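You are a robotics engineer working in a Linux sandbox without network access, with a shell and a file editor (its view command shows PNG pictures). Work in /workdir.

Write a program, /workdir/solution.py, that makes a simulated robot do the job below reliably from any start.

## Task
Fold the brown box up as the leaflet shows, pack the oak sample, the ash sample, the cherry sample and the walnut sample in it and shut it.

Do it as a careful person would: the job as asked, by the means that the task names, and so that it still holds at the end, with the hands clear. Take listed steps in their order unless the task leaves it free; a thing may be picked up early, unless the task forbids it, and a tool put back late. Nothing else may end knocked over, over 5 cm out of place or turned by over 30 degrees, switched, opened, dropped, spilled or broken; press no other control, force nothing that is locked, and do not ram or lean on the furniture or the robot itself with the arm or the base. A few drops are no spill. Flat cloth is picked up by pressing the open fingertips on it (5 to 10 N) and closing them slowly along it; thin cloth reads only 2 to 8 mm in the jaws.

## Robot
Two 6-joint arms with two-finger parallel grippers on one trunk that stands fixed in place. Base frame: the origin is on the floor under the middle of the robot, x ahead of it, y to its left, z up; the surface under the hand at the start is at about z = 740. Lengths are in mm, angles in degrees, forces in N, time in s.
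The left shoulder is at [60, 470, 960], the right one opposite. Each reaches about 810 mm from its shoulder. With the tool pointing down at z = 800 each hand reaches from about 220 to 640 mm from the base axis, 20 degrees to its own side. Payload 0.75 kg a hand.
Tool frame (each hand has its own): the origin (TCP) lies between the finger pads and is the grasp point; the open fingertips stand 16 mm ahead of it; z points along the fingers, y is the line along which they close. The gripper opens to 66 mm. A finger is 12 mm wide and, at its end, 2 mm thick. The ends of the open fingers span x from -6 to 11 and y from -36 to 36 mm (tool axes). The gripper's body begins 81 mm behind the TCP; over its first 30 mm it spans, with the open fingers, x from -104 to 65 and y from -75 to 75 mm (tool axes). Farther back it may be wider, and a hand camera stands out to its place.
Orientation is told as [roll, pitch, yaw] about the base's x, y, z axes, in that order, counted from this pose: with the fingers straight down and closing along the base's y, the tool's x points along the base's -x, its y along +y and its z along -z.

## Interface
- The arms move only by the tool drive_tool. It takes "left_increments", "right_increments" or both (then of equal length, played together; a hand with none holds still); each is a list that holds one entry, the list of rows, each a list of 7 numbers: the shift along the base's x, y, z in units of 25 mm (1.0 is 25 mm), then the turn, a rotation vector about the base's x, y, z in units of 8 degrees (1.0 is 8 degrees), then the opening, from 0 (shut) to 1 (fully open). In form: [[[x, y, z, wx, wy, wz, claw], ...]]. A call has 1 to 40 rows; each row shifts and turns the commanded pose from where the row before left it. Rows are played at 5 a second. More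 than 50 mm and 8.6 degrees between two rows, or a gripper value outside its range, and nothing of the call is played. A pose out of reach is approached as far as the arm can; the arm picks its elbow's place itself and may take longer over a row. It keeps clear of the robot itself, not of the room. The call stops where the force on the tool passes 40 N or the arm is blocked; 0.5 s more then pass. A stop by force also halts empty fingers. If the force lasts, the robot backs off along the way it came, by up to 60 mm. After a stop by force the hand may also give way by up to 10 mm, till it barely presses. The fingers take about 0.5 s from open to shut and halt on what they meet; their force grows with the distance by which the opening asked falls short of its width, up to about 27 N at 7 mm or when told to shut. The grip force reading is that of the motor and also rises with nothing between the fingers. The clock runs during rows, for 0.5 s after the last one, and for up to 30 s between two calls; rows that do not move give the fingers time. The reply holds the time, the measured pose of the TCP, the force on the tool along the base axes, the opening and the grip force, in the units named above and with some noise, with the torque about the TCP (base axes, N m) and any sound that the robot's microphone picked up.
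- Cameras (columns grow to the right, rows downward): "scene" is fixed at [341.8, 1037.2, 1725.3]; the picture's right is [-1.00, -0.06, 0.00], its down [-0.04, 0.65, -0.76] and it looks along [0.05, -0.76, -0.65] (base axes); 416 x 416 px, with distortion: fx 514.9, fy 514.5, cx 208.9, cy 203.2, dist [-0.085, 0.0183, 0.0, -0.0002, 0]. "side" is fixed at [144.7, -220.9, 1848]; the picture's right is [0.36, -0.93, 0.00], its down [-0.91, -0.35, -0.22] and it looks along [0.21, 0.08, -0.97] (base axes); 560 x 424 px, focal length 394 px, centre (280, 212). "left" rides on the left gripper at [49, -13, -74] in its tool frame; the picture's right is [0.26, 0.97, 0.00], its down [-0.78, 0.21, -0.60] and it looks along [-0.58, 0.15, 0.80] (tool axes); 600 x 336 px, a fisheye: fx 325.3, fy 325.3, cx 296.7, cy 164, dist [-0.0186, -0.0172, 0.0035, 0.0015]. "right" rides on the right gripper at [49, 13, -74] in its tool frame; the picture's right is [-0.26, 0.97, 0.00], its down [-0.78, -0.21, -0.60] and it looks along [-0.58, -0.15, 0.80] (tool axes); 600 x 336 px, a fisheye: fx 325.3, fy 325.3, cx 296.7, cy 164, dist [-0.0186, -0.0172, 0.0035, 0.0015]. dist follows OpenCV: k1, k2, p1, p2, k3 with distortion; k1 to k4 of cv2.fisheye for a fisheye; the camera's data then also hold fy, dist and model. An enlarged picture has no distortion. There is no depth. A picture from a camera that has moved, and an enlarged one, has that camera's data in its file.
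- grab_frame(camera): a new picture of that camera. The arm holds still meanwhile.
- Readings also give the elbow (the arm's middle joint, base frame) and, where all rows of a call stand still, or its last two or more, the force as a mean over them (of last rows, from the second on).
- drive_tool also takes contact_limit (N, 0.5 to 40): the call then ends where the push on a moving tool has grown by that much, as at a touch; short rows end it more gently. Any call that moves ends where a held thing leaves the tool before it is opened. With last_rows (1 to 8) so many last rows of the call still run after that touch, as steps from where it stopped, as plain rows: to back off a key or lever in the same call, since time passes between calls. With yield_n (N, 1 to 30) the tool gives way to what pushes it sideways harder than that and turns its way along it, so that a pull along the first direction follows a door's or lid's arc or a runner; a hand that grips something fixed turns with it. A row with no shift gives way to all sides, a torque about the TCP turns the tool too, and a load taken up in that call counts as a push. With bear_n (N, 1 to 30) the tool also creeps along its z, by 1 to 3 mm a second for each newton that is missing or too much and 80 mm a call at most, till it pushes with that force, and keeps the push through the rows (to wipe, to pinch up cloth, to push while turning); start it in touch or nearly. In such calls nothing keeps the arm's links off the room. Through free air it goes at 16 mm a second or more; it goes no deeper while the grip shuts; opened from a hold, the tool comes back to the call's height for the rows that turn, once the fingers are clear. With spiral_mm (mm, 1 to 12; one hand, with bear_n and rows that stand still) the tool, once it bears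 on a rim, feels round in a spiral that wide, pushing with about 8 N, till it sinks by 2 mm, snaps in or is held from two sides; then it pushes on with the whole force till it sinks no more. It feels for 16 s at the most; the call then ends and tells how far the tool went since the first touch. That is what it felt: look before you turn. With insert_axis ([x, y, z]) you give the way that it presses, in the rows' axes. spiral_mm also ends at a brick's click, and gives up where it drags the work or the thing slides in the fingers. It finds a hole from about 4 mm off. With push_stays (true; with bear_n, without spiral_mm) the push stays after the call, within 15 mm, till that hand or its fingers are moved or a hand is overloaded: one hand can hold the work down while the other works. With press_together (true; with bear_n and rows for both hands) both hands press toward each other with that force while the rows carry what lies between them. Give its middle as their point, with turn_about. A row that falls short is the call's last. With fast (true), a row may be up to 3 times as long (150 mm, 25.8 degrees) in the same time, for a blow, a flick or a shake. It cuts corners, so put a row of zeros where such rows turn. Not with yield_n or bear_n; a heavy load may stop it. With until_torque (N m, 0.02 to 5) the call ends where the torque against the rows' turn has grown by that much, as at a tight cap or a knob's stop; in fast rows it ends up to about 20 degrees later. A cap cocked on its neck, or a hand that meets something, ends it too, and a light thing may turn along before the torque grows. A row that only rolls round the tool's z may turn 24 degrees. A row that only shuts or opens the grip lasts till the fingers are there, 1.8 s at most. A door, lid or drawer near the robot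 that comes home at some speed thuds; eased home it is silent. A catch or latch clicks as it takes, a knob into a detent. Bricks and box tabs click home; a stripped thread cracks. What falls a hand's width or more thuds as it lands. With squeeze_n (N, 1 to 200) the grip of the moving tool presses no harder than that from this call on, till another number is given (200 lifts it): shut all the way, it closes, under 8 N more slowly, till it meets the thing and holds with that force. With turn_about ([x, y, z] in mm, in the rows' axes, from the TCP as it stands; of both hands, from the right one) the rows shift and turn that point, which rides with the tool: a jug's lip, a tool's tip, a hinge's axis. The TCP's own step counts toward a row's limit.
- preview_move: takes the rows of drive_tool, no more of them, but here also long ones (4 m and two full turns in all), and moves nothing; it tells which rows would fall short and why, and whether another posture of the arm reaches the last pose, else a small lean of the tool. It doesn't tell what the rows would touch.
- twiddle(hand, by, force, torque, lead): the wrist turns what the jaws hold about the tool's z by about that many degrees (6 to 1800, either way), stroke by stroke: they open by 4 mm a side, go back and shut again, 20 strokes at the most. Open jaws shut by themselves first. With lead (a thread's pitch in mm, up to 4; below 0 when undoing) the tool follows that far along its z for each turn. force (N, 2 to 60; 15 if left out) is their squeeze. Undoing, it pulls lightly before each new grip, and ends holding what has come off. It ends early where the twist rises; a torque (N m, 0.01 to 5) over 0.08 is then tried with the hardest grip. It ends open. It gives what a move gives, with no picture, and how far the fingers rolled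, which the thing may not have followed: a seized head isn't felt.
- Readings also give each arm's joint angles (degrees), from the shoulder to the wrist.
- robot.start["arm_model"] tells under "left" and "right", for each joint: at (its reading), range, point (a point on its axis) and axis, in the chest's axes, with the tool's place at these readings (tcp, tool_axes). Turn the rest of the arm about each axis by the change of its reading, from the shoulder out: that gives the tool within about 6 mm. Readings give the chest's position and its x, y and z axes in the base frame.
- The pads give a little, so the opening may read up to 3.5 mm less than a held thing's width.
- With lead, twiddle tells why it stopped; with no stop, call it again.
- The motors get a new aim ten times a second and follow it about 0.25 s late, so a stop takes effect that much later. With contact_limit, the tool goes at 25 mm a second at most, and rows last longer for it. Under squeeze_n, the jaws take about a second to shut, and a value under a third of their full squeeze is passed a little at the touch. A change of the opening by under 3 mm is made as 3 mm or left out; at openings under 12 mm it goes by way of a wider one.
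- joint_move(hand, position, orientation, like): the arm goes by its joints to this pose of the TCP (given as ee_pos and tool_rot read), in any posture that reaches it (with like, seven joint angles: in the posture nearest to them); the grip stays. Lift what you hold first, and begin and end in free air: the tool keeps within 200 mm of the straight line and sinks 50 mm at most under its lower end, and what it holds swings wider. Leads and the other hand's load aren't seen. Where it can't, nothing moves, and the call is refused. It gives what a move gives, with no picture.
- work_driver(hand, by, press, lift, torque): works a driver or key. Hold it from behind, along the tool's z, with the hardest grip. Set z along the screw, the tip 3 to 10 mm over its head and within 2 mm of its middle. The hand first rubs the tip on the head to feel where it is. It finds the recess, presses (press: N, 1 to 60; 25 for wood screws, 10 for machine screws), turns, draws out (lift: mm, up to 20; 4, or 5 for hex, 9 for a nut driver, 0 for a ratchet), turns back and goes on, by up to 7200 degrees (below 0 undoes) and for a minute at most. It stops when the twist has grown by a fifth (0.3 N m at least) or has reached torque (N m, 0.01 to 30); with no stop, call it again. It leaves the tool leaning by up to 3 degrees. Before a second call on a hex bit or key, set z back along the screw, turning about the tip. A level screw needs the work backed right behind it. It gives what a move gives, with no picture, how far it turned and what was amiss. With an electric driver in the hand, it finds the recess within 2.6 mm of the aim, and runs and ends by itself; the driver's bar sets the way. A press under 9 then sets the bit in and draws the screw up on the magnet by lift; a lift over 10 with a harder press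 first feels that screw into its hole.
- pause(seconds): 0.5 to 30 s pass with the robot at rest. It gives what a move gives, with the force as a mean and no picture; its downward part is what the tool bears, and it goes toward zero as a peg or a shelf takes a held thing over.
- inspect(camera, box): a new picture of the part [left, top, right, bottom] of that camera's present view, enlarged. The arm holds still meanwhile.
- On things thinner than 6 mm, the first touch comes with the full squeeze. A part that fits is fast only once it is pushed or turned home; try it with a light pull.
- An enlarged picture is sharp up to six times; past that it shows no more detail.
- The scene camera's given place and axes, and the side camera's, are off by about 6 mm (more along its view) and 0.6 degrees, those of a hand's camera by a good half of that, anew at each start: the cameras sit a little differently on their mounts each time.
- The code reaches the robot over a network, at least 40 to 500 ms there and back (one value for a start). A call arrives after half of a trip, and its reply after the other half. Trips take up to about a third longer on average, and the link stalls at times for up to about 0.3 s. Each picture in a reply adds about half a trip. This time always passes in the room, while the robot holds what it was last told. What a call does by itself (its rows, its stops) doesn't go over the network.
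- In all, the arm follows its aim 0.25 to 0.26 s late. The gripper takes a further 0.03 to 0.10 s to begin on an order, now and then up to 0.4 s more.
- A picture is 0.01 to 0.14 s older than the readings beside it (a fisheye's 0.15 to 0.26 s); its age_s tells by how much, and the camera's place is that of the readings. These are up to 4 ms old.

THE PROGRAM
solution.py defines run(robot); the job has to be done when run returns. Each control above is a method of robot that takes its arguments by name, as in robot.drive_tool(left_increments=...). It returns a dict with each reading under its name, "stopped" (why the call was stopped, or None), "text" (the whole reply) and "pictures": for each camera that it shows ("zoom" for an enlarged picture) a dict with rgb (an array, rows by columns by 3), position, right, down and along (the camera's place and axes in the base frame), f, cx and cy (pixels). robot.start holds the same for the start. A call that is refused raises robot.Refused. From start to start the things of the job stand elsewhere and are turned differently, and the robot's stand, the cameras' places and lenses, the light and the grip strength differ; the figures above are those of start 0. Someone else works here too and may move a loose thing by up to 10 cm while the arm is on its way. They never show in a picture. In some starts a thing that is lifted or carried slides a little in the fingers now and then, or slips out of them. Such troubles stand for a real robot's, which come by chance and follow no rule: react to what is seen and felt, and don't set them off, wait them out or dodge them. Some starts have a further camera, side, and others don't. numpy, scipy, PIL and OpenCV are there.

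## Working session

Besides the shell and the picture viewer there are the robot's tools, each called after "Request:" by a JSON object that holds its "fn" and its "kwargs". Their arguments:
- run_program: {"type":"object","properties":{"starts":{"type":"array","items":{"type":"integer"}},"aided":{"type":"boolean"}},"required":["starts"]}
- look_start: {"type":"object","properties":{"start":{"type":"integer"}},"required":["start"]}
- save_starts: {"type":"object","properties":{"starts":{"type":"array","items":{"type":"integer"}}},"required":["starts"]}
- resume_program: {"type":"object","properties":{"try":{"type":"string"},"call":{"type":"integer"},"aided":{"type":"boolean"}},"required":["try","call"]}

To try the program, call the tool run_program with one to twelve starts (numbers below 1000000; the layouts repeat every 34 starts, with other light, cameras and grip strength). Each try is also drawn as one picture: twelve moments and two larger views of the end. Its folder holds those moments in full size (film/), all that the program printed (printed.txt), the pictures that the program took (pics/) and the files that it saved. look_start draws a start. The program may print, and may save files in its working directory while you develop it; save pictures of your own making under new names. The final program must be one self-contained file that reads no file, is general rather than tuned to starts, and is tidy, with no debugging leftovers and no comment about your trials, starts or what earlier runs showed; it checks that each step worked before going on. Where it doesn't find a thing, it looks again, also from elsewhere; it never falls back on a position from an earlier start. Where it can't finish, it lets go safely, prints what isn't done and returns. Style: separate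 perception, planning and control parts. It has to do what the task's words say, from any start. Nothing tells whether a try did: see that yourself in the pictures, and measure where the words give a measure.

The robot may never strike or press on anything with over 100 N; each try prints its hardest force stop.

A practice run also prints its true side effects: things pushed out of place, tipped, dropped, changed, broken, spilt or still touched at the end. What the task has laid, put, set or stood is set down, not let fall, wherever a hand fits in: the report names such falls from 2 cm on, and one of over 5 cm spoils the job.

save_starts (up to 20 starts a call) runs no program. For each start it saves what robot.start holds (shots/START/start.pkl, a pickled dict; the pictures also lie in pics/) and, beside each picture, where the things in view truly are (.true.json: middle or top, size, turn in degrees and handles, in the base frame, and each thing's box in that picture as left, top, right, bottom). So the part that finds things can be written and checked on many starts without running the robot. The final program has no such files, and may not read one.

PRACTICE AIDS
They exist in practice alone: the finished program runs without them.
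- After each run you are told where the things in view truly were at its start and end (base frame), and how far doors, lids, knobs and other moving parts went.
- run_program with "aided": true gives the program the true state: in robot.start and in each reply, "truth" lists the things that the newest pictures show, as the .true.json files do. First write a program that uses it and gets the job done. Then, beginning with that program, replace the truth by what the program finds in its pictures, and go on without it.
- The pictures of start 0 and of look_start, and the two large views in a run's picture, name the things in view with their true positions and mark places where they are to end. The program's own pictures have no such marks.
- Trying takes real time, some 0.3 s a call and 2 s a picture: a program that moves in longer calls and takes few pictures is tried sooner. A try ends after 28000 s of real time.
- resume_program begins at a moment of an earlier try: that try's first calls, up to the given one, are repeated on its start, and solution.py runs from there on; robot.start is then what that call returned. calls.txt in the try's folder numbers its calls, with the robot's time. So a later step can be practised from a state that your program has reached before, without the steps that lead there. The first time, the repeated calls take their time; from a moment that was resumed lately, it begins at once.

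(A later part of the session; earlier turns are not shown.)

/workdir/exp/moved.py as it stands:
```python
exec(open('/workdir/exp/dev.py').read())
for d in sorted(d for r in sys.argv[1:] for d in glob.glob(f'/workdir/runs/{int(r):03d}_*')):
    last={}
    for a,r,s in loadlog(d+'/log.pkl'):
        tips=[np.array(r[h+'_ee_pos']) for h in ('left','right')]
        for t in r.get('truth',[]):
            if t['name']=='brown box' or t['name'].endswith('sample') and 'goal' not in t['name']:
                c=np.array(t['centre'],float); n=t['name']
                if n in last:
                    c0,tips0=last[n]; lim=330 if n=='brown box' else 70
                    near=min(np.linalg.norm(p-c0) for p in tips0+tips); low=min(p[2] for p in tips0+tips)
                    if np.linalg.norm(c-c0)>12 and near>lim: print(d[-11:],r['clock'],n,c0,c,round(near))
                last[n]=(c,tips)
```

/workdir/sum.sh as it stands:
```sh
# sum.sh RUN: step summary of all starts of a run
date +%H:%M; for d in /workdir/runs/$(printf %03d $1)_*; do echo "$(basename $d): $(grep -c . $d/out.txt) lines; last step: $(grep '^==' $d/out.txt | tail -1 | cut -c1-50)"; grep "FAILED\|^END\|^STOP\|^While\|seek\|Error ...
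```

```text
truly, at the start (base frame, mm): brown box middle [347.0, -118.0, 741.0], turned -34.0 degrees; oak sample middle [415.0, 281.0, 750.0], turned -150.0 degrees; brown box inside top [347.0, -117.0, 743.0], turned -34.0 degrees; ash sample middle [243.0, -440.0, 750.0], turned -127.0 degrees; cherry sample middle [438.0, 440.0, 750.0], turned 110.0 degrees; walnut sample middle [539.0, -360.0, 750.0], turned 47.0 degrees; brown box right front ear middle [372.0, -278.0, 741.0], turned to -0.0 degrees (shut 90.0, open 0.0); brown box right side middle [439.0, -182.0, 741.0], turned to 0.0 degrees (shut 90.0, open 0.0); brown box left back ear middle [320.0, 41.0, 741.0], turned to 0.0 degrees (shut 90.0, open 0.0); brown box left lid wing middle [394.0, 130.0, 741.0], turned to 0.0 degrees (shut 90.0, open 0.0); brown box back wall middle [413.0, -22.0, 741.0], turned to -0.0 degrees (shut 90.0, open 0.0); brown box wall top middle [264.0, -238.0, 741.0], turned to -0.0 degrees (shut 90.0, open 0.0); brown box front wall middle [280.0, -215.0, 741.0], turned to -0.0 degrees (shut 90.0, open 0.0); brown box inner wall middle [249.0, -261.0, 741.0], turned to 0.0 degrees (shut 90.0, open 0.0); brown box lid middle [476.0, 70.0, 741.0], turned to 0.0 degrees (shut 90.0, open 0.0); brown box left side middle [254.0, -55.0, 741.0], turned to 0.0 degrees (shut 90.0, open 0.0)
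truly, at the end (base frame, mm): brown box middle [395.0, -65.0, 741.0], turned -1.0 degrees; oak sample middle [427.0, -18.0, 753.0], turned 89.0 degrees; brown box inside top [395.0, -63.0, 743.0], turned -1.0 degrees; ash sample middle [425.0, -96.0, 753.0], turned 89.0 degrees; cherry sample middle [365.0, -17.0, 753.0], turned 89.0 degrees; walnut sample middle [364.0, -95.0, 753.0], turned 89.0 degrees; brown box wall top middle [394.0, -154.0, 792.0], turned to 89.7 degrees (shut 90.0, open 0.0); brown box lid flap middle [394.0, -145.0, 770.0], turned to 87.0 degrees (shut 90.0, open 0.0); brown box front wall middle [394.0, -157.0, 767.0], turned to 89.4 degrees (shut 90.0, open 0.0); brown box inner wall middle [394.0, -150.0, 767.0], turned to 89.5 degrees (shut 90.0, open 0.0); brown box lid middle [395.0, -58.0, 791.0], turned to 92.6 degrees (shut 90.0, open 0.0); brown box right lid wing middle [473.0, -63.0, 772.0], turned to 101.5 degrees (shut 90.0, open 0.0); brown box left lid wing middle [317.0, -60.0, 772.0], turned to 100.6 degrees (shut 90.0, open 0.0); brown box right side middle [482.0, -67.0, 767.0], turned to 89.3 degrees (shut 90.0, open 0.0); brown box left side middle [308.0, -64.0, 767.0], turned to 89.3 degrees (shut 90.0, open 0.0); brown box back wall middle [397.0, 28.0, 767.0], turned to 87.5 degrees (shut 90.0, open 0.0)
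truly, parts that move: brown box right front ear turns from 90 (shut) to 0 (open) degrees: -0 at the start, -30.3 to 148.2 on the way, 89.6 at the end; brown box right side turns from 90 (shut) to 0 (open) degrees: 0 at the start, 0 to 147.4 on the way, 89.3 at the end; brown box left back ear turns from 90 (shut) to 0 (open) degrees: 0 at the start, -27.1 to 153.2 on the way, 89.4 at the end; brown box left lid wing turns from 90 (shut) to 0 (open) degrees: 0 at the start, 0 to 171.6 on the way, 100.6 at the end; brown box back wall turns from 90 (shut) to 0 (open) degrees: -0 at the start, -0.3 to 90.5 on the way, 87.5 at the end; brown box wall top turns from 90 (shut) to 0 (open) degrees: -0 at the start, -0 to 100.2 on the way, 89.7 at the end; brown box front wall turns from 90 (shut) to 0 (open) degrees: -0 at the start, -0.2 to 90.5 on the way, 89.4 at the end; brown box inner wall turns from 90 (shut) to 0 (open) degrees: 0 at the start, -0.1 to 110.2 on the way, 89.5 at the end

start 2447: the program ran to its end; ended at 1491 s after 583 calls; force stops 0; side effects: none; picture: runs/059_start2447/film.png
truly, at the start (base frame, mm): brown box middle [364.0, -117.0, 741.0], turned 5.0 degrees; oak sample middle [235.0, 305.0, 750.0], turned 142.0 degrees; brown box inside top [364.0, -116.0, 743.0], turned 5.0 degrees; ash sample middle [291.0, -445.0, 750.0], turned 150.0 degrees; cherry sample middle [386.0, 359.0, 750.0], turned -78.0 degrees; walnut sample middle [497.0, -462.0, 750.0], turned -22.0 degrees; brown box lid middle [343.0, 110.0, 741.0], turned to 0.0 degrees (shut 90.0, open 0.0); brown box left lid wing middle [241.0, 104.0, 741.0], turned to 0.0 degrees (shut 90.0, open 0.0); brown box back wall middle [353.0, -1.0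, 741.0], turned to -0.0 degrees (shut 90.0, open 0.0); brown box right lid wing middle [444.0, 123.0, 741.0], turned to 0.0 degrees (shut 90.0, open 0.0); brown box lid flap middle [333.0, 217.0, 741.0], turned to 0.0 degrees (shut 90.0, open 0.0); brown box left back ear middle [242.0, -12.0, 741.0], turned to 0.0 degrees (shut 90.0, open 0.0); brown box right back ear middle [464.0, 9.0, 741.0], turned to 0.0 degrees (shut 90.0, open 0.0); brown box front wall middle [375.0, -234.0, 741.0], turned to -0.0 degrees (shut 90.0, open 0.0); brown box wall top middle [377.0, -262.0, 741.0], turned to -0.0 degrees (shut 90.0, open 0.0); brown box inner wall middle [380.0, -290.0, 741.0], turned to 0.0 degrees (shut 90.0, open 0.0)
truly, at the end (base frame, mm): brown box middle [397.0, -61.0, 741.0], turned -2.0 degrees; oak sample middle [431.0, -10.0, 753.0], turned 87.0 degrees; brown box inside top [397.0, -59.0, 743.0], turned -2.0 degrees; ash sample middle [428.0, -95.0, 753.0], turned 87.0 degrees; cherry sample middle [370.0, -11.0, 753.0], turned -93.0 degrees; walnut sample middle [366.0, -92.0, 753.0], turned 88.0 degrees; brown box wall top middle [394.0, -150.0, 792.0], turned to 85.4 degrees (shut 90.0, open 0.0); brown box inner wall middle [394.0, -146.0, 767.0], turned to 93.7 degrees (shut 90.0, open 0.0); brown box front wall middle [394.0, -153.0, 767.0], turned to 89.4 degrees (shut 90.0, open 0.0); brown box lid flap middle [394.0, -141.0, 768.0], turned to 86.3 degrees (shut 90.0, open 0.0); brown box lid middle [398.0, -54.0, 790.0], turned to 93.4 degrees (shut 90.0, open 0.0); brown box right lid wing middle [475.0, -60.0, 771.0], turned to 101.9 degrees (shut 90.0, open 0.0); brown box left lid wing middle [319.0, -54.0, 771.0], turned to 100.5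 degrees (shut 90.0, open 0.0); brown box right side middle [484.0, -64.0, 767.0], turned to 89.4 degrees (shut 90.0, open 0.0); brown box left side middle [311.0, -58.0, 767.0], turned to 89.4 degrees (shut 90.0, open 0.0); brown box back wall middle [401.0, 31.0, 767.0], turned to 87.6 degrees (shut 90.0, open 0.0)
truly, parts that move: brown box lid turns from 90 (shut) to 0 (open) degrees: 0 at the start, -0.8 to 93.4 on the way, 93.4 at the end; brown box left lid wing turns from 90 (shut) to 0 (open) degrees: 0 at the start, 0 to 170 on the way, 100.5 at the end; brown box back wall turns from 90 (shut) to 0 (open) degrees: -0 at the start, -0.4 to 90.5 on the way, 87.6 at the end; brown box right lid wing turns from 90 (shut) to 0 (open) degrees: 0 at the start, 0 to 172 on the way, 101.9 at the end; brown box lid flap turns from 90 (shut) to 0 (open) degrees: 0 at the start, 0 to 107.2 on the way, 86.3 at the end; brown box left back ear turns from 90 (shut) to 0 (open) degrees: 0 at the start, -28.3 to 151 on the way, 89.6 at the end; brown box right back ear turns from 90 (shut) to 0 (open) degrees: 0 at the start, -29.1 to 152.9 on the way, 89.6 at the end; brown box front wall turns from 90 (shut) to 0 (open) degrees: -0 at the start, -0.2 to 90.5 on the way, 89.4 at the end

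start 3071: the program ran to its end; ended at 1275 s after 539 calls; force stops 1, the hardest at 43 N; side effects: none; picture: runs/059_start3071/film.png
truly, at the start (base frame, mm): brown box middle [490.0, -54.0, 741.0], turned 18.0 degrees; oak sample middle [414.0, 372.0, 750.0], turned -34.0 degrees; brown box inside top [489.0, -53.0, 743.0], turned 18.0 degrees; ash sample middle [475.0, -340.0, 750.0], turned -108.0 degrees; cherry sample middle [549.0, 373.0, 750.0], turned 48.0 degrees; walnut sample middle [663.0, -267.0, 750.0], turned 92.0 degrees; brown box left lid wing middle [320.0, 134.0, 741.0], turned to 0.0 degrees (shut 90.0, open 0.0); brown box left side middle [384.0, -89.0, 741.0], turned to 0.0 degrees (shut 90.0, open 0.0); brown box left front ear middle [421.0, -201.0, 741.0], turned to -0.0 degrees (shut 90.0, open 0.0); brown box left back ear middle [347.0, 21.0, 741.0], turned to 0.0 degrees (shut 90.0, open 0.0); brown box lid middle [418.0, 162.0, 741.0], turned to 0.0 degrees (shut 90.0, open 0.0); brown box back wall middle [453.0, 57.0, 741.0], turned to -0.0 degrees (shut 90.0, open 0.0); brown box lid flap middle [384.0, 264.0, 741.0], turned to 0.0 degrees (shut 90.0, open 0.0); brown box front wall middle [527.0, -165.0, 741.0], turned to -0.0 degrees (shut 90.0, open 0.0); brown box right lid wing middle [513.0, 198.0, 741.0], turned to 0.0 degrees (shut 90.0, open 0.0); brown box wall top middle [536.0, -192.0, 741.0], turned to -0.0 degrees (shut 90.0, open 0.0)
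truly, at the end (base frame, mm): brown box middle [388.0, -66.0, 741.0], turned 0.0 degrees; oak sample middle [417.0, -17.0, 753.0], turned -89.0 degrees; brown box inside top [388.0, -64.0, 743.0], turned 0.0 degrees; ash sample middle [420.0, -96.0, 753.0], turned -91.0 degrees; cherry sample middle [355.0, -18.0, 753.0], turned 91.0 degrees; walnut sample middle [358.0, -98.0, 753.0], turned 90.0 degrees; brown box wall top middle [389.0, -154.0, 792.0], turned to 85.8 degrees (shut 90.0, open 0.0); brown box lid flap middle [389.0, -146.0, 768.0], turned to 86.4 degrees (shut 90.0, open 0.0); brown box front wall middle [389.0, -157.0, 767.0], turned to 89.4 degrees (shut 90.0, open 0.0); brown box inner wall middle [389.0, -150.0, 767.0], turned to 93.4 degrees (shut 90.0, open 0.0); brown box lid middle [388.0, -59.0, 790.0], turned to 93.3 degrees (shut 90.0, open 0.0); brown box right lid wing middle [466.0, -61.0, 771.0], turned to 102.1 degrees (shut 90.0, open 0.0); brown box left lid wing middle [310.0, -62.0, 771.0], turned to 101.8 degrees (shut 90.0, open 0.0); brown box right side middle [475.0, -65.0, 767.0], turned to 89.4 degrees (shut 90.0, open 0.0); brown box left side middle [302.0, -66.0, 767.0], turned to 89.4 degrees (shut 90.0, open 0.0); brown box back wall middle [388.0, 27.0, 767.0], turned to 87.6 degrees (shut 90.0, open 0.0)
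truly, parts that move: brown box left lid wing turns from 90 (shut) to 0 (open) degrees: 0 at the start, 0 to 172 on the way, 101.8 at the end; brown box left side turns from 90 (shut) to 0 (open) degrees: 0 at the start, 0 to 148.8 on the way, 89.4 at the end; brown box left front ear turns from 90 (shut) to 0 (open) degrees: -0 at the start, -36.8 to 144 on the way, 89.6 at the end; brown box left back ear turns from 90 (shut) to 0 (open) degrees: 0 at the start, -36.8 to 150.9 on the way, 89.4 at the end; brown box lid turns from 90 (shut) to 0 (open) degrees: 0 at the start, -0.9 to 93.3 on the way, 93.3 at the end; brown box back wall turns from 90 (shut) to 0 (open) degrees: -0 at the start, -0.3 to 90.5 on the way, 87.6 at the end; brown box lid flap turns from 90 (shut) to 0 (open) degrees: 0 at the start, 0 to 111.6 on the way, 86.4 at the end; brown box front wall turns from 90 (shut) to 0 (open) degrees: -0 at the start, -0.2 to 90.5 on the way, 89.4 at the end

start 4440: the program ran to its end; ended at 851 s after 396 calls; force stops 0; side effects: none; picture: runs/059_start4440/film.png
truly, at the start (base frame, mm): brown box middle [353.0, -13.0, 741.0], turned 13.0 degrees; oak sample middle [230.0, 417.0, 750.0], turned -60.0 degrees; brown box inside top [352.0, -12.0, 743.0], turned 13.0 degrees; ash sample middle [317.0, -298.0, 750.0], turned 31.0 degrees; cherry sample middle [536.0, 398.0, 750.0], turned 47.0 degrees; walnut sample middle [416.0, -437.0, 750.0], turned 121.0 degrees; brown box right lid wing middle [400.0, 235.0, 741.0], turned to 0.0 degrees (shut 90.0, open 0.0); brown box lid middle [302.0, 209.0, 741.0], turned to 0.0 degrees (shut 90.0, open 0.0); brown box right back ear middle [436.0, 125.0, 741.0], turned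 to 0.0 degrees (shut 90.0, open 0.0); brown box back wall middle [327.0, 100.0, 741.0], turned to -0.0 degrees (shut 90.0, open 0.0); brown box front wall middle [379.0, -127.0, 741.0], turned to -0.0 degrees (shut 90.0, open 0.0); brown box left front ear middle [270.0, -153.0, 741.0], turned to -0.0 degrees (shut 90.0, open 0.0); brown box wall top middle [385.0, -155.0, 741.0], turned to -0.0 degrees (shut 90.0, open 0.0); brown box inner wall middle [391.0, -182.0, 741.0], turned to 0.0 degrees (shut 90.0, open 0.0); brown box lid flap middle [278.0, 313.0, 741.0], turned to 0.0 degrees (shut 90.0, open 0.0); brown box left lid wing middle [202.0, 190.0, 741.0], turned to 0.0 degrees (shut 90.0, open 0.0)
truly, at the end (base frame, mm): brown box middle [410.0, -63.0, 742.0], turned 1.0 degrees; oak sample middle [283.0, 466.0, 750.0], turned -60.0 degrees; brown box inside top [410.0, -62.0, 743.0], turned 1.0 degrees; ash sample middle [485.0, -353.0, 750.0], turned 16.0 degrees; cherry sample middle [536.0, 398.0, 750.0], turned 47.0 degrees; walnut sample middle [416.0, -437.0, 750.0], turned 121.0 degrees; brown box left lid wing middle [305.0, 167.0, 742.0], turned to 0.8 degrees (shut 90.0, open 0.0); brown box back wall middle [408.0, 53.0, 742.0], turned to -0.0 degrees (shut 90.0, open 0.0); brown box left back ear middle [317.0, 51.0, 766.0], turned to -9.2 degrees (shut 90.0, open 0.0); brown box right back ear middle [501.0, 53.0, 766.0], turned to -11.5 degrees (shut 90.0, open 0.0); brown box lid middle [407.0, 165.0, 741.0], turned to 0.0 degrees (shut 90.0, open 0.0); brown box right lid wing middle [485.0, 169.0, 761.0], turned to 102.1 degrees (shut 90.0, open 0.0); brown box left side middle [323.0, -65.0, 767.0], turned to 89.1 degrees (shut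 90.0, open 0.0); brown box lid flap middle [405.0, 272.0, 742.0], turned to 0.5 degrees (shut 90.0, open 0.0); brown box right side middle [497.0, -62.0, 767.0], turned to 89.1 degrees (shut 90.0, open 0.0); brown box wall top middle [411.0, -152.0, 792.0], turned to 88.4 degrees (shut 90.0, open 0.0)
truly, parts that move: brown box right lid wing turns from 90 (shut) to 0 (open) degrees: 0 at the start, 0 to 172 on the way, 102.1 at the end; brown box lid turns from 90 (shut) to 0 (open) degrees: 0 at the start, -0.5 to 0.2 on the way, 0 at the end; brown box right back ear turns from 90 (shut) to 0 (open) degrees: 0 at the start, -27.9 to 0.1 on the way, -11.5 at the end; brown box back wall turns from 90 (shut) to 0 (open) degrees: -0 at the start, -0.2 to 0.7 on the way, -0 at the end; brown box front wall turns from 90 (shut) to 0 (open) degrees: -0 at the start, -0.2 to 90.5 on the way, 89.4 at the end; brown box left front ear turns from 90 (shut) to 0 (open) degrees: -0 at the start, -24.6 to 143.1 on the way, 89.6 at the end; brown box wall top turns from 90 (shut) to 0 (open) degrees: -0 at the start, -0 to 100.2 on the way, 88.4 at the end; brown box inner wall turns from 90 (shut) to 0 (open) degrees: 0 at the start, -0.1 to 111.9 on the way, 90.7 at the end

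start 6827: the program ran to its end; ended at 977 s after 467 calls; force stops 0; side effects: none; picture: runs/059_start6827/film.png
truly, at the start (base frame, mm): brown box middle [364.0, -130.0, 741.0], turned 2.0 degrees; oak sample middle [492.0, 322.0, 750.0], turned 173.0 degrees; brown box inside top [364.0, -128.0, 743.0], turned 2.0 degrees; ash sample middle [328.0, -609.0, 750.0], turned -107.0 degrees; cherry sample middle [625.0, 69.0, 750.0], turned -129.0 degrees; walnut sample middle [361.0, -402.0, 750.0], turned -53.0 degrees; brown box back wall middle [361.0, -13.0, 741.0], turned to -0.0 degrees (shut 90.0, open 0.0); brown box inner wall middle [368.0, -303.0, 741.0], turned to 0.0 degrees (shut 90.0, open 0.0); brown box wall top middle [368.0, -275.0, 741.0], turned to -0.0 degrees (shut 90.0, open 0.0); brown box lid middle [358.0, 99.0, 741.0], turned to 0.0 degrees (shut 90.0, open 0.0); brown box front wall middle [367.0, -246.0, 741.0], turned to -0.0 degrees (shut 90.0, open 0.0); brown box left front ear middle [255.0, -250.0, 741.0], turned to -0.0 degrees (shut 90.0, open 0.0); brown box left back ear middle [249.0, -16.0, 741.0], turned to 0.0 degrees (shut 90.0, open 0.0); brown box right back ear middle [472.0, -10.0, 741.0], turned to 0.0 degrees (shut 90.0, open 0.0); brown box left lid wing middle [256.0, 99.0, 741.0], turned to 0.0 degrees (shut 90.0, open 0.0); brown box right lid wing middle [459.0, 105.0, 741.0], turned to 0.0 degrees (shut 90.0, open 0.0)
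truly, at the end (base frame, mm): brown box middle [401.0, -71.0, 741.0], turned 1.0 degrees; oak sample middle [432.0, -21.0, 753.0], turned 91.0 degrees; brown box inside top [401.0, -70.0, 743.0], turned 1.0 degrees; ash sample middle [433.0, -104.0, 753.0], turned 91.0 degrees; cherry sample middle [369.0, -24.0, 753.0], turned 91.0 degrees; walnut sample middle [370.0, -109.0, 753.0], turned 91.0 degrees; brown box wall top middle [402.0, -160.0, 792.0], turned to 81.8 degrees (shut 90.0, open 0.0); brown box inner wall middle [402.0, -156.0, 768.0], turned to 97.3 degrees (shut 90.0, open 0.0); brown box front wall middle [402.0, -163.0, 767.0], turned to 89.5 degrees (shut 90.0, open 0.0); brown box lid flap middle [402.0, -152.0, 767.0], turned to 86.0 degrees (shut 90.0, open 0.0); brown box lid middle [401.0, -64.0, 789.0], turned to 93.7 degrees (shut 90.0, open 0.0); brown box right lid wing middle [479.0, -66.0, 770.0], turned to 101.4 degrees (shut 90.0, open 0.0); brown box left lid wing middle [323.0, -68.0, 770.0], turned to 100.9 degrees (shut 90.0, open 0.0); brown box right side middle [488.0, -70.0, 767.0], turned to 89.5 degrees (shut 90.0, open 0.0); brown box left side middle [314.0, -72.0, 767.0], turned to 89.5 degrees (shut 90.0, open 0.0); brown box back wall middle [400.0, 21.0, 767.0], turned to 87.6 degrees (shut 90.0, open 0.0)
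truly, parts that move: brown box back wall turns from 90 (shut) to 0 (open) degrees: -0 at the start, -0.2 to 90.5 on the way, 87.6 at the end; brown box inner wall turns from 90 (shut) to 0 (open) degrees: 0 at the start, 0 to 111.7 on the way, 97.3 at the end; brown box wall top turns from 90 (shut) to 0 (open) degrees: -0 at the start, -0 to 97.8 on the way, 81.8 at the end; brown box lid turns from 90 (shut) to 0 (open) degrees: 0 at the start, -0.9 to 93.7 on the way, 93.7 at the end; brown box front wall turns from 90 (shut) to 0 (open) degrees: -0 at the start, -0.3 to 90.5 on the way, 89.5 at the end; brown box left front ear turns from 90 (shut) to 0 (open) degrees: -0 at the start, -42.2 to 141.3 on the way, 89.6 at the end; brown box left back ear turns from 90 (shut) to 0 (open) degrees: 0 at the start, -42.2 to 155.1 on the way, 89.4 at the end; brown box right back ear turns from 90 (shut) to 0 (open) degrees: 0 at the start, -34.2 to 150 on the way, 89.7 at the end

start 10565: the program ran to its end; ended at 1048 s after 464 calls; force stops 0; side effects: none; picture: runs/059_start10565/film.png
truly, at the start (base frame, mm): brown box middle [416.0, -16.0, 741.0], turned 17.0 degrees; oak sample middle [333.0, 480.0, 750.0], turned 0.0 degrees; brown box inside top [416.0, -14.0, 743.0], turned 17.0 degrees; ash sample middle [303.0, -265.0, 750.0], turned -170.0 degrees; cherry sample middle [604.0, 325.0, 750.0], turned 67.0 degrees; walnut sample middle [489.0, -319.0, 750.0], turned 105.0 degrees; brown box left front ear middle [344.0, -161.0, 741.0], turned to -0.0 degrees (shut 90.0, open 0.0); brown box left side middle [310.0, -48.0, 741.0], turned to 0.0 degrees (shut 90.0, open 0.0); brown box front wall middle [450.0, -128.0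, 741.0], turned to -0.0 degrees (shut 90.0, open 0.0); brown box wall top middle [458.0, -155.0, 741.0], turned to -0.0 degrees (shut 90.0, open 0.0); brown box inner wall middle [467.0, -182.0, 741.0], turned to 0.0 degrees (shut 90.0, open 0.0); brown box lid middle [350.0, 203.0, 741.0], turned to 0.0 degrees (shut 90.0, open 0.0); brown box back wall middle [383.0, 96.0, 741.0], turned to -0.0 degrees (shut 90.0, open 0.0); brown box left lid wing middle [252.0, 176.0, 741.0], turned to 0.0 degrees (shut 90.0, open 0.0); brown box left back ear middle [276.0, 63.0, 741.0], turned to 0.0 degrees (shut 90.0, open 0.0); brown box right lid wing middle [447.0, 235.0, 741.0], turned to 0.0 degrees (shut 90.0, open 0.0)
truly, at the end (base frame, mm): brown box middle [407.0, -65.0, 741.0], turned 0.0 degrees; oak sample middle [441.0, -17.0, 753.0], turned -90.0 degrees; brown box inside top [407.0, -63.0, 743.0], turned 0.0 degrees; ash sample middle [441.0, -100.0, 753.0], turned -91.0 degrees; cherry sample middle [377.0, -16.0, 753.0], turned -90.0 degrees; walnut sample middle [375.0, -98.0, 753.0], turned 90.0 degrees; brown box wall top middle [408.0, -154.0, 792.0], turned to 87.2 degrees (shut 90.0, open 0.0); brown box lid flap middle [408.0, -145.0, 771.0], turned to 87.2 degrees (shut 90.0, open 0.0); brown box front wall middle [408.0, -157.0, 767.0], turned to 89.4 degrees (shut 90.0, open 0.0); brown box inner wall middle [408.0, -150.0, 767.0], turned to 92.0 degrees (shut 90.0, open 0.0); brown box left front ear middle [350.0, -154.0, 767.0], turned to 89.6 degrees (shut 90.0, open 0.0); brown box lid middle [407.0, -58.0, 792.0], turned to 92.4 degrees (shut 90.0, open 0.0); brown box right lid wing middle [485.0, -61.0, 772.0], turned to 101.8 degrees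 (shut 90.0, open 0.0); brown box left lid wing middle [327.0, -62.0, 772.0], turned to 97.4 degrees (shut 90.0, open 0.0); brown box right side middle [494.0, -64.0, 767.0], turned to 89.2 degrees (shut 90.0, open 0.0); brown box left side middle [320.0, -66.0, 767.0], turned to 89.2 degrees (shut 90.0, open 0.0)
truly, parts that move: brown box left front ear turns from 90 (shut) to 0 (open) degrees: -0 at the start, -28.1 to 140.8 on the way, 89.6 at the end; brown box left side turns from 90 (shut) to 0 (open) degrees: 0 at the start, 0 to 146.9 on the way, 89.2 at the end; brown box front wall turns from 90 (shut) to 0 (open) degrees: -0 at the start, -0.2 to 90.5 on the way, 89.4 at the end; brown box wall top turns from 90 (shut) to 0 (open) degrees: -0 at the start, -0 to 99.1 on the way, 87.2 at the end; brown box inner wall turns from 90 (shut) to 0 (open) degrees: 0 at the start, 0 to 109.7 on the way, 92 at the end; brown box lid turns from 90 (shut) to 0 (open) degrees: 0 at the start, -1.8 to 92.4 on the way, 92.4 at the end; brown box back wall turns from 90 (shut) to 0 (open) degrees: -0 at the start, -0.8 to 90.5 on the way, 87.5 at the end; brown box left lid wing turns from 90 (shut) to 0 (open) degrees: 0 at the start, 0 to 165.7 on the way, 97.4 at the end

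start 26433: the program ran to its end; ended at 894 s after 438 calls; force stops 0; side effects: none; picture: runs/059_start26433/film.png
truly, at the start (base frame, mm): brown box middle [390.0, -102.0, 741.0], turned 34.0 degrees; oak sample middle [505.0, 102.0, 750.0], turned 122.0 degrees; brown box inside top [389.0, -101.0, 743.0], turned 34.0 degrees; ash sample middle [361.0, -427.0, 750.0], turned -108.0 degrees; cherry sample middle [466.0, 262.0, 750.0], turned 76.0 degrees; walnut sample middle [464.0, -467.0, 750.0], turned 170.0 degrees; brown box left front ear middle [362.0, -262.0, 741.0], turned to -0.0 degrees (shut 90.0, open 0.0); brown box inner wall middle [486.0, -246.0, 741.0], turned to 0.0 degrees (shut 90.0, open 0.0); brown box wall top middle [471.0, -223.0, 741.0], turned to -0.0 degrees (shut 90.0, open 0.0); brown box lid middle [263.0, 88.0, 741.0], turned to 0.0 degrees (shut 90.0, open 0.0); brown box front wall middle [455.0, -199.0, 741.0], turned to -0.0 degrees (shut 90.0, open 0.0); brown box back wall middle [325.0, -5.0, 741.0], turned to -0.0 degrees (shut 90.0, open 0.0); brown box left lid wing middle [177.0, 34.0, 741.0], turned to 0.0 degrees (shut 90.0, open 0.0); brown box right lid wing middle [346.0, 147.0, 741.0], turned to 0.0 degrees (shut 90.0, open 0.0); brown box left back ear middle [233.0, -67.0, 741.0], turned to 0.0 degrees (shut 90.0, open 0.0); brown box right back ear middle [418.0, 56.0, 741.0], turned to 0.0 degrees (shut 90.0, open 0.0)
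truly, at the end (base frame, mm): brown box middle [392.0, -73.0, 741.0], turned 2.0 degrees; oak sample middle [420.0, -23.0, 753.0], turned 93.0 degrees; brown box inside top [392.0, -71.0, 743.0], turned 2.0 degrees; ash sample middle [424.0, -103.0, 753.0], turned -88.0 degrees; cherry sample middle [358.0, -27.0, 753.0], turned 93.0 degrees; walnut sample middle [364.0, -106.0, 753.0], turned -88.0 degrees; brown box wall top middle [396.0, -161.0, 792.0], turned to 89.2 degrees (shut 90.0, open 0.0); brown box lid flap middle [396.0, -153.0, 770.0], turned to 87.0 degrees (shut 90.0, open 0.0); brown box front wall middle [396.0, -164.0, 767.0], turned to 89.4 degrees (shut 90.0, open 0.0); brown box inner wall middle [396.0, -157.0, 767.0], turned to 90.0 degrees (shut 90.0, open 0.0); brown box lid middle [392.0, -65.0, 791.0], turned to 92.6 degrees (shut 90.0, open 0.0); brown box right lid wing middle [470.0, -66.0, 772.0], turned to 101.3 degrees (shut 90.0, open 0.0); brown box left lid wing middle [313.0, -72.0, 772.0], turned to 97.3 degrees (shut 90.0, open 0.0); brown box right side middle [479.0, -69.0, 767.0], turned to 89.3 degrees (shut 90.0, open 0.0); brown box left side middle [306.0, -76.0, 767.0], turned to 89.3 degrees (shut 90.0, open 0.0); brown box back wall middle [389.0, 20.0, 767.0], turned to 87.5 degrees (shut 90.0, open 0.0)
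truly, parts that move: brown box left front ear turns from 90 (shut) to 0 (open) degrees: -0 at the start, -25.5 to 140.5 on the way, 89.6 at the end; brown box inner wall turns from 90 (shut) to 0 (open) degrees: 0 at the start, -0.2 to 111.1 on the way, 90 at the end; brown box wall top turns from 90 (shut) to 0 (open) degrees: -0 at the start, -0 to 97.7 on the way, 89.2 at the end; brown box lid turns from 90 (shut) to 0 (open) degrees: 0 at the start, -0.9 to 92.6 on the way, 92.6 at the end; brown box front wall turns from 90 (shut) to 0 (open) degrees: -0 at the start, -0.2 to 90.6 on the way, 89.4 at the end; brown box back wall turns from 90 (shut) to 0 (open) degrees: -0 at the start, -0.2 to 90.5 on the way, 87.5 at the end; brown box left lid wing turns from 90 (shut) to 0 (open) degrees: 0 at the start, 0 to 165.6 on the way, 97.3 at the end; brown box right lid wing turns from 90 (shut) to 0 (open) degrees: 0 at the start, -0.1 to 172 on the way, 101.3 at the end

start 102053: the program ran to its end; ended at 1072 s after 458 calls; force stops 0; side effects: none; picture: runs/059_start102053/film.png
truly, at the start (base frame, mm): brown box middle [305.0, -5.0, 741.0], turned 7.0 degrees; oak sample middle [401.0, 526.0, 750.0], turned 88.0 degrees; brown box inside top [304.0, -4.0, 743.0], turned 7.0 degrees; ash sample middle [462.0, -395.0, 750.0], turned 28.0 degrees; cherry sample middle [517.0, 313.0, 750.0], turned 80.0 degrees; walnut sample middle [386.0, -243.0, 750.0], turned -167.0 degrees; brown box front wall middle [318.0, -121.0, 741.0], turned to -0.0 degrees (shut 90.0, open 0.0); brown box wall top middle [321.0, -150.0, 741.0], turned to -0.0 degrees (shut 90.0, open 0.0); brown box inner wall middle [325.0, -177.0, 741.0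], turned to 0.0 degrees (shut 90.0, open 0.0); brown box right front ear middle [429.0, -109.0, 741.0], turned to -0.0 degrees (shut 90.0, open 0.0); brown box right side middle [415.0, 8.0, 741.0], turned to 0.0 degrees (shut 90.0, open 0.0); brown box left front ear middle [207.0, -135.0, 741.0], turned to -0.0 degrees (shut 90.0, open 0.0); brown box back wall middle [291.0, 111.0, 741.0], turned to -0.0 degrees (shut 90.0, open 0.0); brown box left side middle [194.0, -18.0, 741.0], turned to 0.0 degrees (shut 90.0, open 0.0); brown box lid middle [278.0, 221.0, 741.0], turned to 0.0 degrees (shut 90.0, open 0.0); brown box right back ear middle [402.0, 123.0, 741.0], turned to 0.0 degrees (shut 90.0, open 0.0)
truly, at the end (base frame, mm): brown box middle [401.0, -66.0, 741.0], turned 0.0 degrees; oak sample middle [432.0, -19.0, 753.0], turned -91.0 degrees; brown box inside top [401.0, -65.0, 743.0], turned 0.0 degrees; ash sample middle [430.0, -100.0, 753.0], turned 90.0 degrees; cherry sample middle [372.0, -19.0, 753.0], turned 90.0 degrees; walnut sample middle [370.0, -99.0, 753.0], turned -91.0 degrees; brown box wall top middle [401.0, -155.0, 792.0], turned to 89.2 degrees (shut 90.0, open 0.0); brown box front wall middle [401.0, -158.0, 767.0], turned to 89.4 degrees (shut 90.0, open 0.0); brown box inner wall middle [401.0, -151.0, 767.0], turned to 90.0 degrees (shut 90.0, open 0.0); brown box lid flap middle [401.0, -146.0, 766.0], turned to 85.9 degrees (shut 90.0, open 0.0); brown box left front ear middle [343.0, -154.0, 767.0], turned to 89.6 degrees (shut 90.0, open 0.0); brown box lid middle [401.0, -59.0, 789.0], turned to 93.8 degrees (shut 90.0, open 0.0); brown box right lid wing middle [479.0, -63.0, 770.0], turned to 102.0 degrees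 (shut 90.0, open 0.0); brown box left lid wing middle [322.0, -62.0, 770.0], turned to 99.0 degrees (shut 90.0, open 0.0); brown box right side middle [488.0, -67.0, 767.0], turned to 89.5 degrees (shut 90.0, open 0.0); brown box left side middle [314.0, -66.0, 767.0], turned to 89.5 degrees (shut 90.0, open 0.0)
truly, parts that move: brown box front wall turns from 90 (shut) to 0 (open) degrees: -0 at the start, -0.2 to 90.5 on the way, 89.4 at the end; brown box wall top turns from 90 (shut) to 0 (open) degrees: -0 at the start, -0 to 100.8 on the way, 89.2 at the end; brown box inner wall turns from 90 (shut) to 0 (open) degrees: 0 at the start, 0 to 110.9 on the way, 90 at the end; brown box right front ear turns from 90 (shut) to 0 (open) degrees: -0 at the start, -31.2 to 148.3 on the way, 89.6 at the end; brown box right side turns from 90 (shut) to 0 (open) degrees: 0 at the start, 0 to 147.6 on the way, 89.5 at the end; brown box left front ear turns from 90 (shut) to 0 (open) degrees: -0 at the start, -29.1 to 141 on the way, 89.6 at the end; brown box back wall turns from 90 (shut) to 0 (open) degrees: -0 at the start, -0.2 to 90.5 on the way, 87.6 at the end; brown box left side turns from 90 (shut) to 0 (open) degrees: 0 at the start, 0 to 147.1 on the way, 89.5 at the end

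start 306021: the program ran to its end; ended at 1045 s after 498 calls; force stops 0; side effects: none; picture: runs/059_start306021/film.png
truly, at the start (base frame, mm): brown box middle [348.0, 35.0, 741.0], turned 37.0 degrees; oak sample middle [425.0, 321.0, 750.0], turned -89.0 degrees; brown box inside top [347.0, 36.0, 743.0], turned 37.0 degrees; ash sample middle [614.0, -209.0, 750.0], turned 74.0 degrees; cherry sample middle [422.0, 453.0, 750.0], turned -13.0 degrees; walnut sample middle [277.0, -235.0, 750.0], turned -31.0 degrees; brown box wall top middle [435.0, -82.0, 741.0], turned to -0.0 degrees (shut 90.0, open 0.0); brown box inner wall middle [452.0, -104.0, 741.0], turned to 0.0 degrees (shut 90.0, open 0.0); brown box front wall middle [418.0, -59.0, 741.0], turned to -0.0 degrees (shut 90.0, open 0.0); brown box left front ear middle [329.0, -126.0, 741.0], turned to -0.0 degrees (shut 90.0, open 0.0); brown box left side middle [259.0, -32.0, 741.0], turned to 0.0 degrees (shut 90.0, open 0.0); brown box right front ear middle [508.0, 7.0, 741.0], turned to -0.0 degrees (shut 90.0, open 0.0); brown box right back ear middle [368.0, 194.0, 741.0], turned to 0.0 degrees (shut 90.0, open 0.0); brown box right lid wing middle [291.0, 281.0, 741.0], turned to 0.0 degrees (shut 90.0, open 0.0); brown box right side middle [437.0, 101.0, 741.0], turned to 0.0 degrees (shut 90.0, open 0.0); brown box back wall middle [278.0, 128.0, 741.0], turned to -0.0 degrees (shut 90.0, open 0.0)
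truly, at the end (base frame, mm): brown box middle [396.0, -86.0, 741.0], turned 0.0 degrees; oak sample middle [424.0, -44.0, 753.0], turned -90.0 degrees; brown box inside top [396.0, -84.0, 743.0], turned 0.0 degrees; ash sample middle [425.0, -123.0, 753.0], turned 90.0 degrees; cherry sample middle [361.0, -44.0, 753.0], turned -90.0 degrees; walnut sample middle [364.0, -122.0, 753.0], turned 90.0 degrees; brown box wall top middle [395.0, -174.0, 791.0], turned to 92.4 degrees (shut 90.0, open 0.0); brown box lid flap middle [395.0, -166.0, 768.0], turned to 86.4 degrees (shut 90.0, open 0.0); brown box front wall middle [395.0, -177.0, 767.0], turned to 89.4 degrees (shut 90.0, open 0.0); brown box inner wall middle [395.0, -170.0, 767.0], turned to 86.8 degrees (shut 90.0, open 0.0); brown box left front ear middle [338.0, -174.0, 767.0], turned to 89.6 degrees (shut 90.0, open 0.0); brown box lid middle [396.0, -79.0, 790.0], turned to 93.3 degrees (shut 90.0, open 0.0); brown box right lid wing middle [474.0, -82.0, 771.0], turned to 101.5 degrees (shut 90.0, open 0.0); brown box left lid wing middle [316.0, -81.0, 771.0], turned to 97.6 degrees (shut 90.0, open 0.0); brown box right side middle [482.0, -86.0, 767.0], turned to 89.5 degrees (shut 90.0, open 0.0); brown box left side middle [309.0, -85.0, 767.0], turned to 89.5 degrees (shut 90.0, open 0.0)
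truly, parts that move: brown box wall top turns from 90 (shut) to 0 (open) degrees: -0 at the start, -0 to 103 on the way, 92.4 at the end; brown box inner wall turns from 90 (shut) to 0 (open) degrees: 0 at the start, 0 to 110.8 on the way, 86.8 at the end; brown box front wall turns from 90 (shut) to 0 (open) degrees: -0 at the start, -0.3 to 90.5 on the way, 89.4 at the end; brown box left front ear turns from 90 (shut) to 0 (open) degrees: -0 at the start, -28.7 to 139.8 on the way, 89.6 at the end; brown box left side turns from 90 (shut) to 0 (open) degrees: 0 at the start, 0 to 147 on the way, 89.5 at the end; brown box right front ear turns from 90 (shut) to 0 (open) degrees: -0 at the start, -31 to 151 on the way, 89.6 at the end; brown box right back ear turns from 90 (shut) to 0 (open) degrees: 0 at the start, -30.9 to 152.6 on the way, 89.4 at the end; brown box right lid wing turns from 90 (shut) to 0 (open) degrees: 0 at the start, -0.2 to 172 on the way, 101.5 at the end
```

```bash
cd /workdir; cp -r src src_bak_run59; ./sum.sh 59; python3 exp/moved.py 59 2>&1 | tail -20
```

```text
16:58
059_start102053: 474 lines; last step: == 21 shutting the box real 1152 oak[432, -17, 753
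  seek [377 -56] 2 was [397. -66.   2.] | 
STOP stopped in row 3 (right hand): the held thing left the tool; the commanded pose is now the measured one []
END real 1246 clock 1069 wt=89 fw=89 iw=90 lf=86 lfe=90 l=94 rlw=102 llw=99 rs=90 ls=90 oak[432, -19, 753]-91/0 ash[430, -100, 753]90/0 che[372, -19, 753]90/0 wal[370, -99, 753]-91/0
059_start10565: 472 lines; last step: == 21 shutting the box real 1137 oak[440, -16, 753
  seek [407 -56] 6 was [397. -66.   2.] | 
STOP stopped in row 3 (right hand): the held thing left the tool; the commanded pose is now the measured one []
STOP stopped in row 4 (left hand): the held thing left the tool; the commanded pose is now the measured one []
END real 1235 clock 1045 wt=87 lf=87 fw=89 iw=92 lfe=90 l=92 rlw=102 llw=97 rs=89 ls=89 oak[441, -17, 753]-90/0 ash[441, -100, 753]-91/0 che[377, -16, 753]-90/0 wal[375, -98, 753]90/0
059_start1154: 457 lines; last step: == 21 shutting the box real 1118 oak[423, 99, 753]
  seek [398 71] 179 was [398.5  71.2 178.7] | lfe=-13 rbe=-10 lbe=-13 ls=87 rs=86
STOP stopped in row 3 (left hand): the held thing left the tool; the commanded pose is now the measured one []
END real 1216 clock 1068 wt=85 lf=87 iw=94 fw=89 rfe=90 l=93 llw=102 rlw=96 ls=89 rs=89 oak[422, 101, 753]-88/0 ash[426, 18, 753]92/0 che[359, 98, 753]92/0 wal[363, 14, 753]92/0
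059_start1731: 506 lines; last step: == 21 shutting the box real 1135 oak[427, -16, 753
While making room: the ash sample does not come into reach.
  seek [387 -76] -6 was [397. -66.   2.] | 
  seek [393 -61] 1 was [392.6 -60.9   1.4] | lbe=-11 rbe=-13 rlw=102 ls=89 rs=89 iw=90
  seek [395 -62] 1 was [395.3 -62.4   1.4] | llw=2 lbe=-11 rbe=-13 rlw=102 ls=89 rs=89 iw=90
  seek [388 -67] -0 was [397.8 -67.1  -0.2] | wt=90 fw=90 iw=90 rbe=-12 rfe=90 lfe=90 rlw=102 rs=89 ls=89
  seek [394 -65] 4 was [393.9 -65.2  -0.4] | iw=90 fw=89 wt=90 lfe=90 rfe=90 lf=59 ls=89 rs=89 lbe=89 rbe=88
END real 1223 clock 1014 wt=90 lf=87 fw=89 iw=90 l=93 rlw=102 llw=101 rs=89 ls=89 bw=88 oak[427, -18, 753]89/0 ash[425, -96, 753]89/0 che[365, -17, 753]89/0 wal[364, -95, 753]89/0
059_start2447: 616 lines; last step: == 21 shutting the box real 1606 oak[431, -9, 753]
STOP stopped in row 3 (right hand): the held thing left the tool; the commanded pose is now the measured one []
While folding the near wing: the wing- does not come off the table.
While folding the near wing: the wing- does not come off the table.
END real 1685 clock 1487 wt=85 iw=94 fw=89 lf=86 l=93 rlw=102 llw=100 rs=89 ls=89 bw=88 oak[431, -10, 753]87/0 ash[428, -95, 753]87/0 che[370, -11, 753]-93/0 wal[366, -92, 753]88/0
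059_start26433: 447 lines; last step: == 21 shutting the box real 980 oak[421, -22, 753]
  seek [387 -66] 10 was [397. -66.   2.] | 
STOP stopped in row 3 (right hand): the held thing left the tool; the commanded pose is now the measured one []
  seek [400 -65] 4 was [400.  -64.7   3.8] | wt=86 fw=90 iw=93 rbe=-19 rfe=91 lfe=91 rlw=102 rs=89 ls=89
END real 1071 clock 893 wt=89 lf=87 fw=89 iw=90 l=93 rlw=101 llw=97 rs=89 ls=89 bw=88 oak[420, -23, 753]93/0 ash[424, -103, 753]-88/0 che[358, -27, 753]93/0 wal[364, -106, 753]-88/0
059_start306021: 501 lines; last step: == 21 shutting the box real 1138 oak[423, -35, 753
END real 1232 clock 1043 wt=92 lf=86 fw=89 iw=87 lfe=90 l=93 rlw=102 llw=98 rs=90 ls=90 oak[424, -44, 753]-90/0 ash[425, -123, 753]90/0 che[361, -44, 753]-90/0 wal[364, -122, 753]90/0
059_start3071: 570 lines; last step: == 21 shutting the box real 1335 oak[417, -14, 753
  seek [447 -66] 14 was [397. -66.   2.] | 
  seek [437 -56] 2 was [397. -66.   2.] | 
  seek [367 -76] 2 was [397. -66.   2.] | 
  seek [427 -56] -2 was [397. -66.   2.] | 
  seek [367 -76] 6 was [397. -66.   2.] | 
While laying the blank out: the box does not come to its place.
  seek [437 -56] -2 was [397. -66.   2.] | 
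STOP stopped in row 3 (right hand): the held thing left the tool; the commanded pose is now the measured one []
STOP stopped in row 4 (left hand): the force on the tool passed its limit at 43 N (the readings are from after the stop); the commanded pose is now the measured one []
While folding the near wing: stopped in row 4 (left hand): the force on the tool passed its limit at 43 N (the readings are from after the stop); the commanded pose is now the measured one.
END real 1425 clock 1272 wt=86 lf=86 fw=89 iw=93 l=93 rlw=102 llw=102 rs=89 ls=89 bw=88 oak[417, -17, 753]-89/0 ash[420, -96, 753]-91/0 che[355, -18, 753]91/0 wal[358, -98, 753]90/0
059_start357: 465 lines; last step: == 21 shutting the box real 1065 oak[423, 97, 753]
STOP stopped in row 3 (left hand): the held thing left the tool; the commanded pose is now the measured one []
END real 1160 clock 970 wt=87 lf=87 iw=92 fw=89 rfe=90 l=93 llw=102 rlw=99 ls=89 rs=89 oak[424, 100, 753]91/0 ash[424, 19, 753]-90/0 che[362, 101, 753]-89/0 wal[362, 17, 753]-91/0
059_start4440: 440 lines; last step: == 12 folding the near wing real 725 oak[283, 466,
While folding the near wing: the wing- does not come off the table.
While folding the near wing: the wing- does not come off the table.
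While folding the near wing: the wing- does not come off the table.
FAILED 12 folding the near wing
END real 1130 clock 851 lbe=-9 rbe=-12 rlw=102 ls=89 rs=89 wt=88 oak[283, 466, 750]-60/0 ash[485, -353, 750]16/0 che[536, 398, 750]47/0 wal[416, -437, 750]121/0
059_start6827: 475 lines; last step: == 21 shutting the box real 1063 oak[431, -23, 753
STOP stopped in row 3 (right hand): the held thing left the tool; the commanded pose is now the measured one []
STOP stopped in row 1 (left hand): the held thing left the tool; the commanded pose is now the measured one []
END real 1154 clock 976 wt=82 iw=97 fw=90 lf=86 l=94 rlw=101 llw=101 rs=90 ls=90 bw=88 oak[432, -21, 753]91/0 ash[433, -104, 753]91/0 che[369, -24, 753]91/0 wal[370, -109, 753]91/0
059_start732: 423 lines; last step: == 21 shutting the box real 1086 oak[431, 91, 753]
STOP stopped in row 3 (left hand): the held thing left the tool; the commanded pose is now the measured one []
END real 1186 clock 998 wt=84 lf=87 iw=96 fw=90 rfe=90 l=93 llw=102 rlw=99 ls=89 rs=89 oak[429, 94, 753]92/0 ash[430, 18, 753]-88/0 che[364, 90, 753]-89/0 wal[367, 10, 753]-88/0
```

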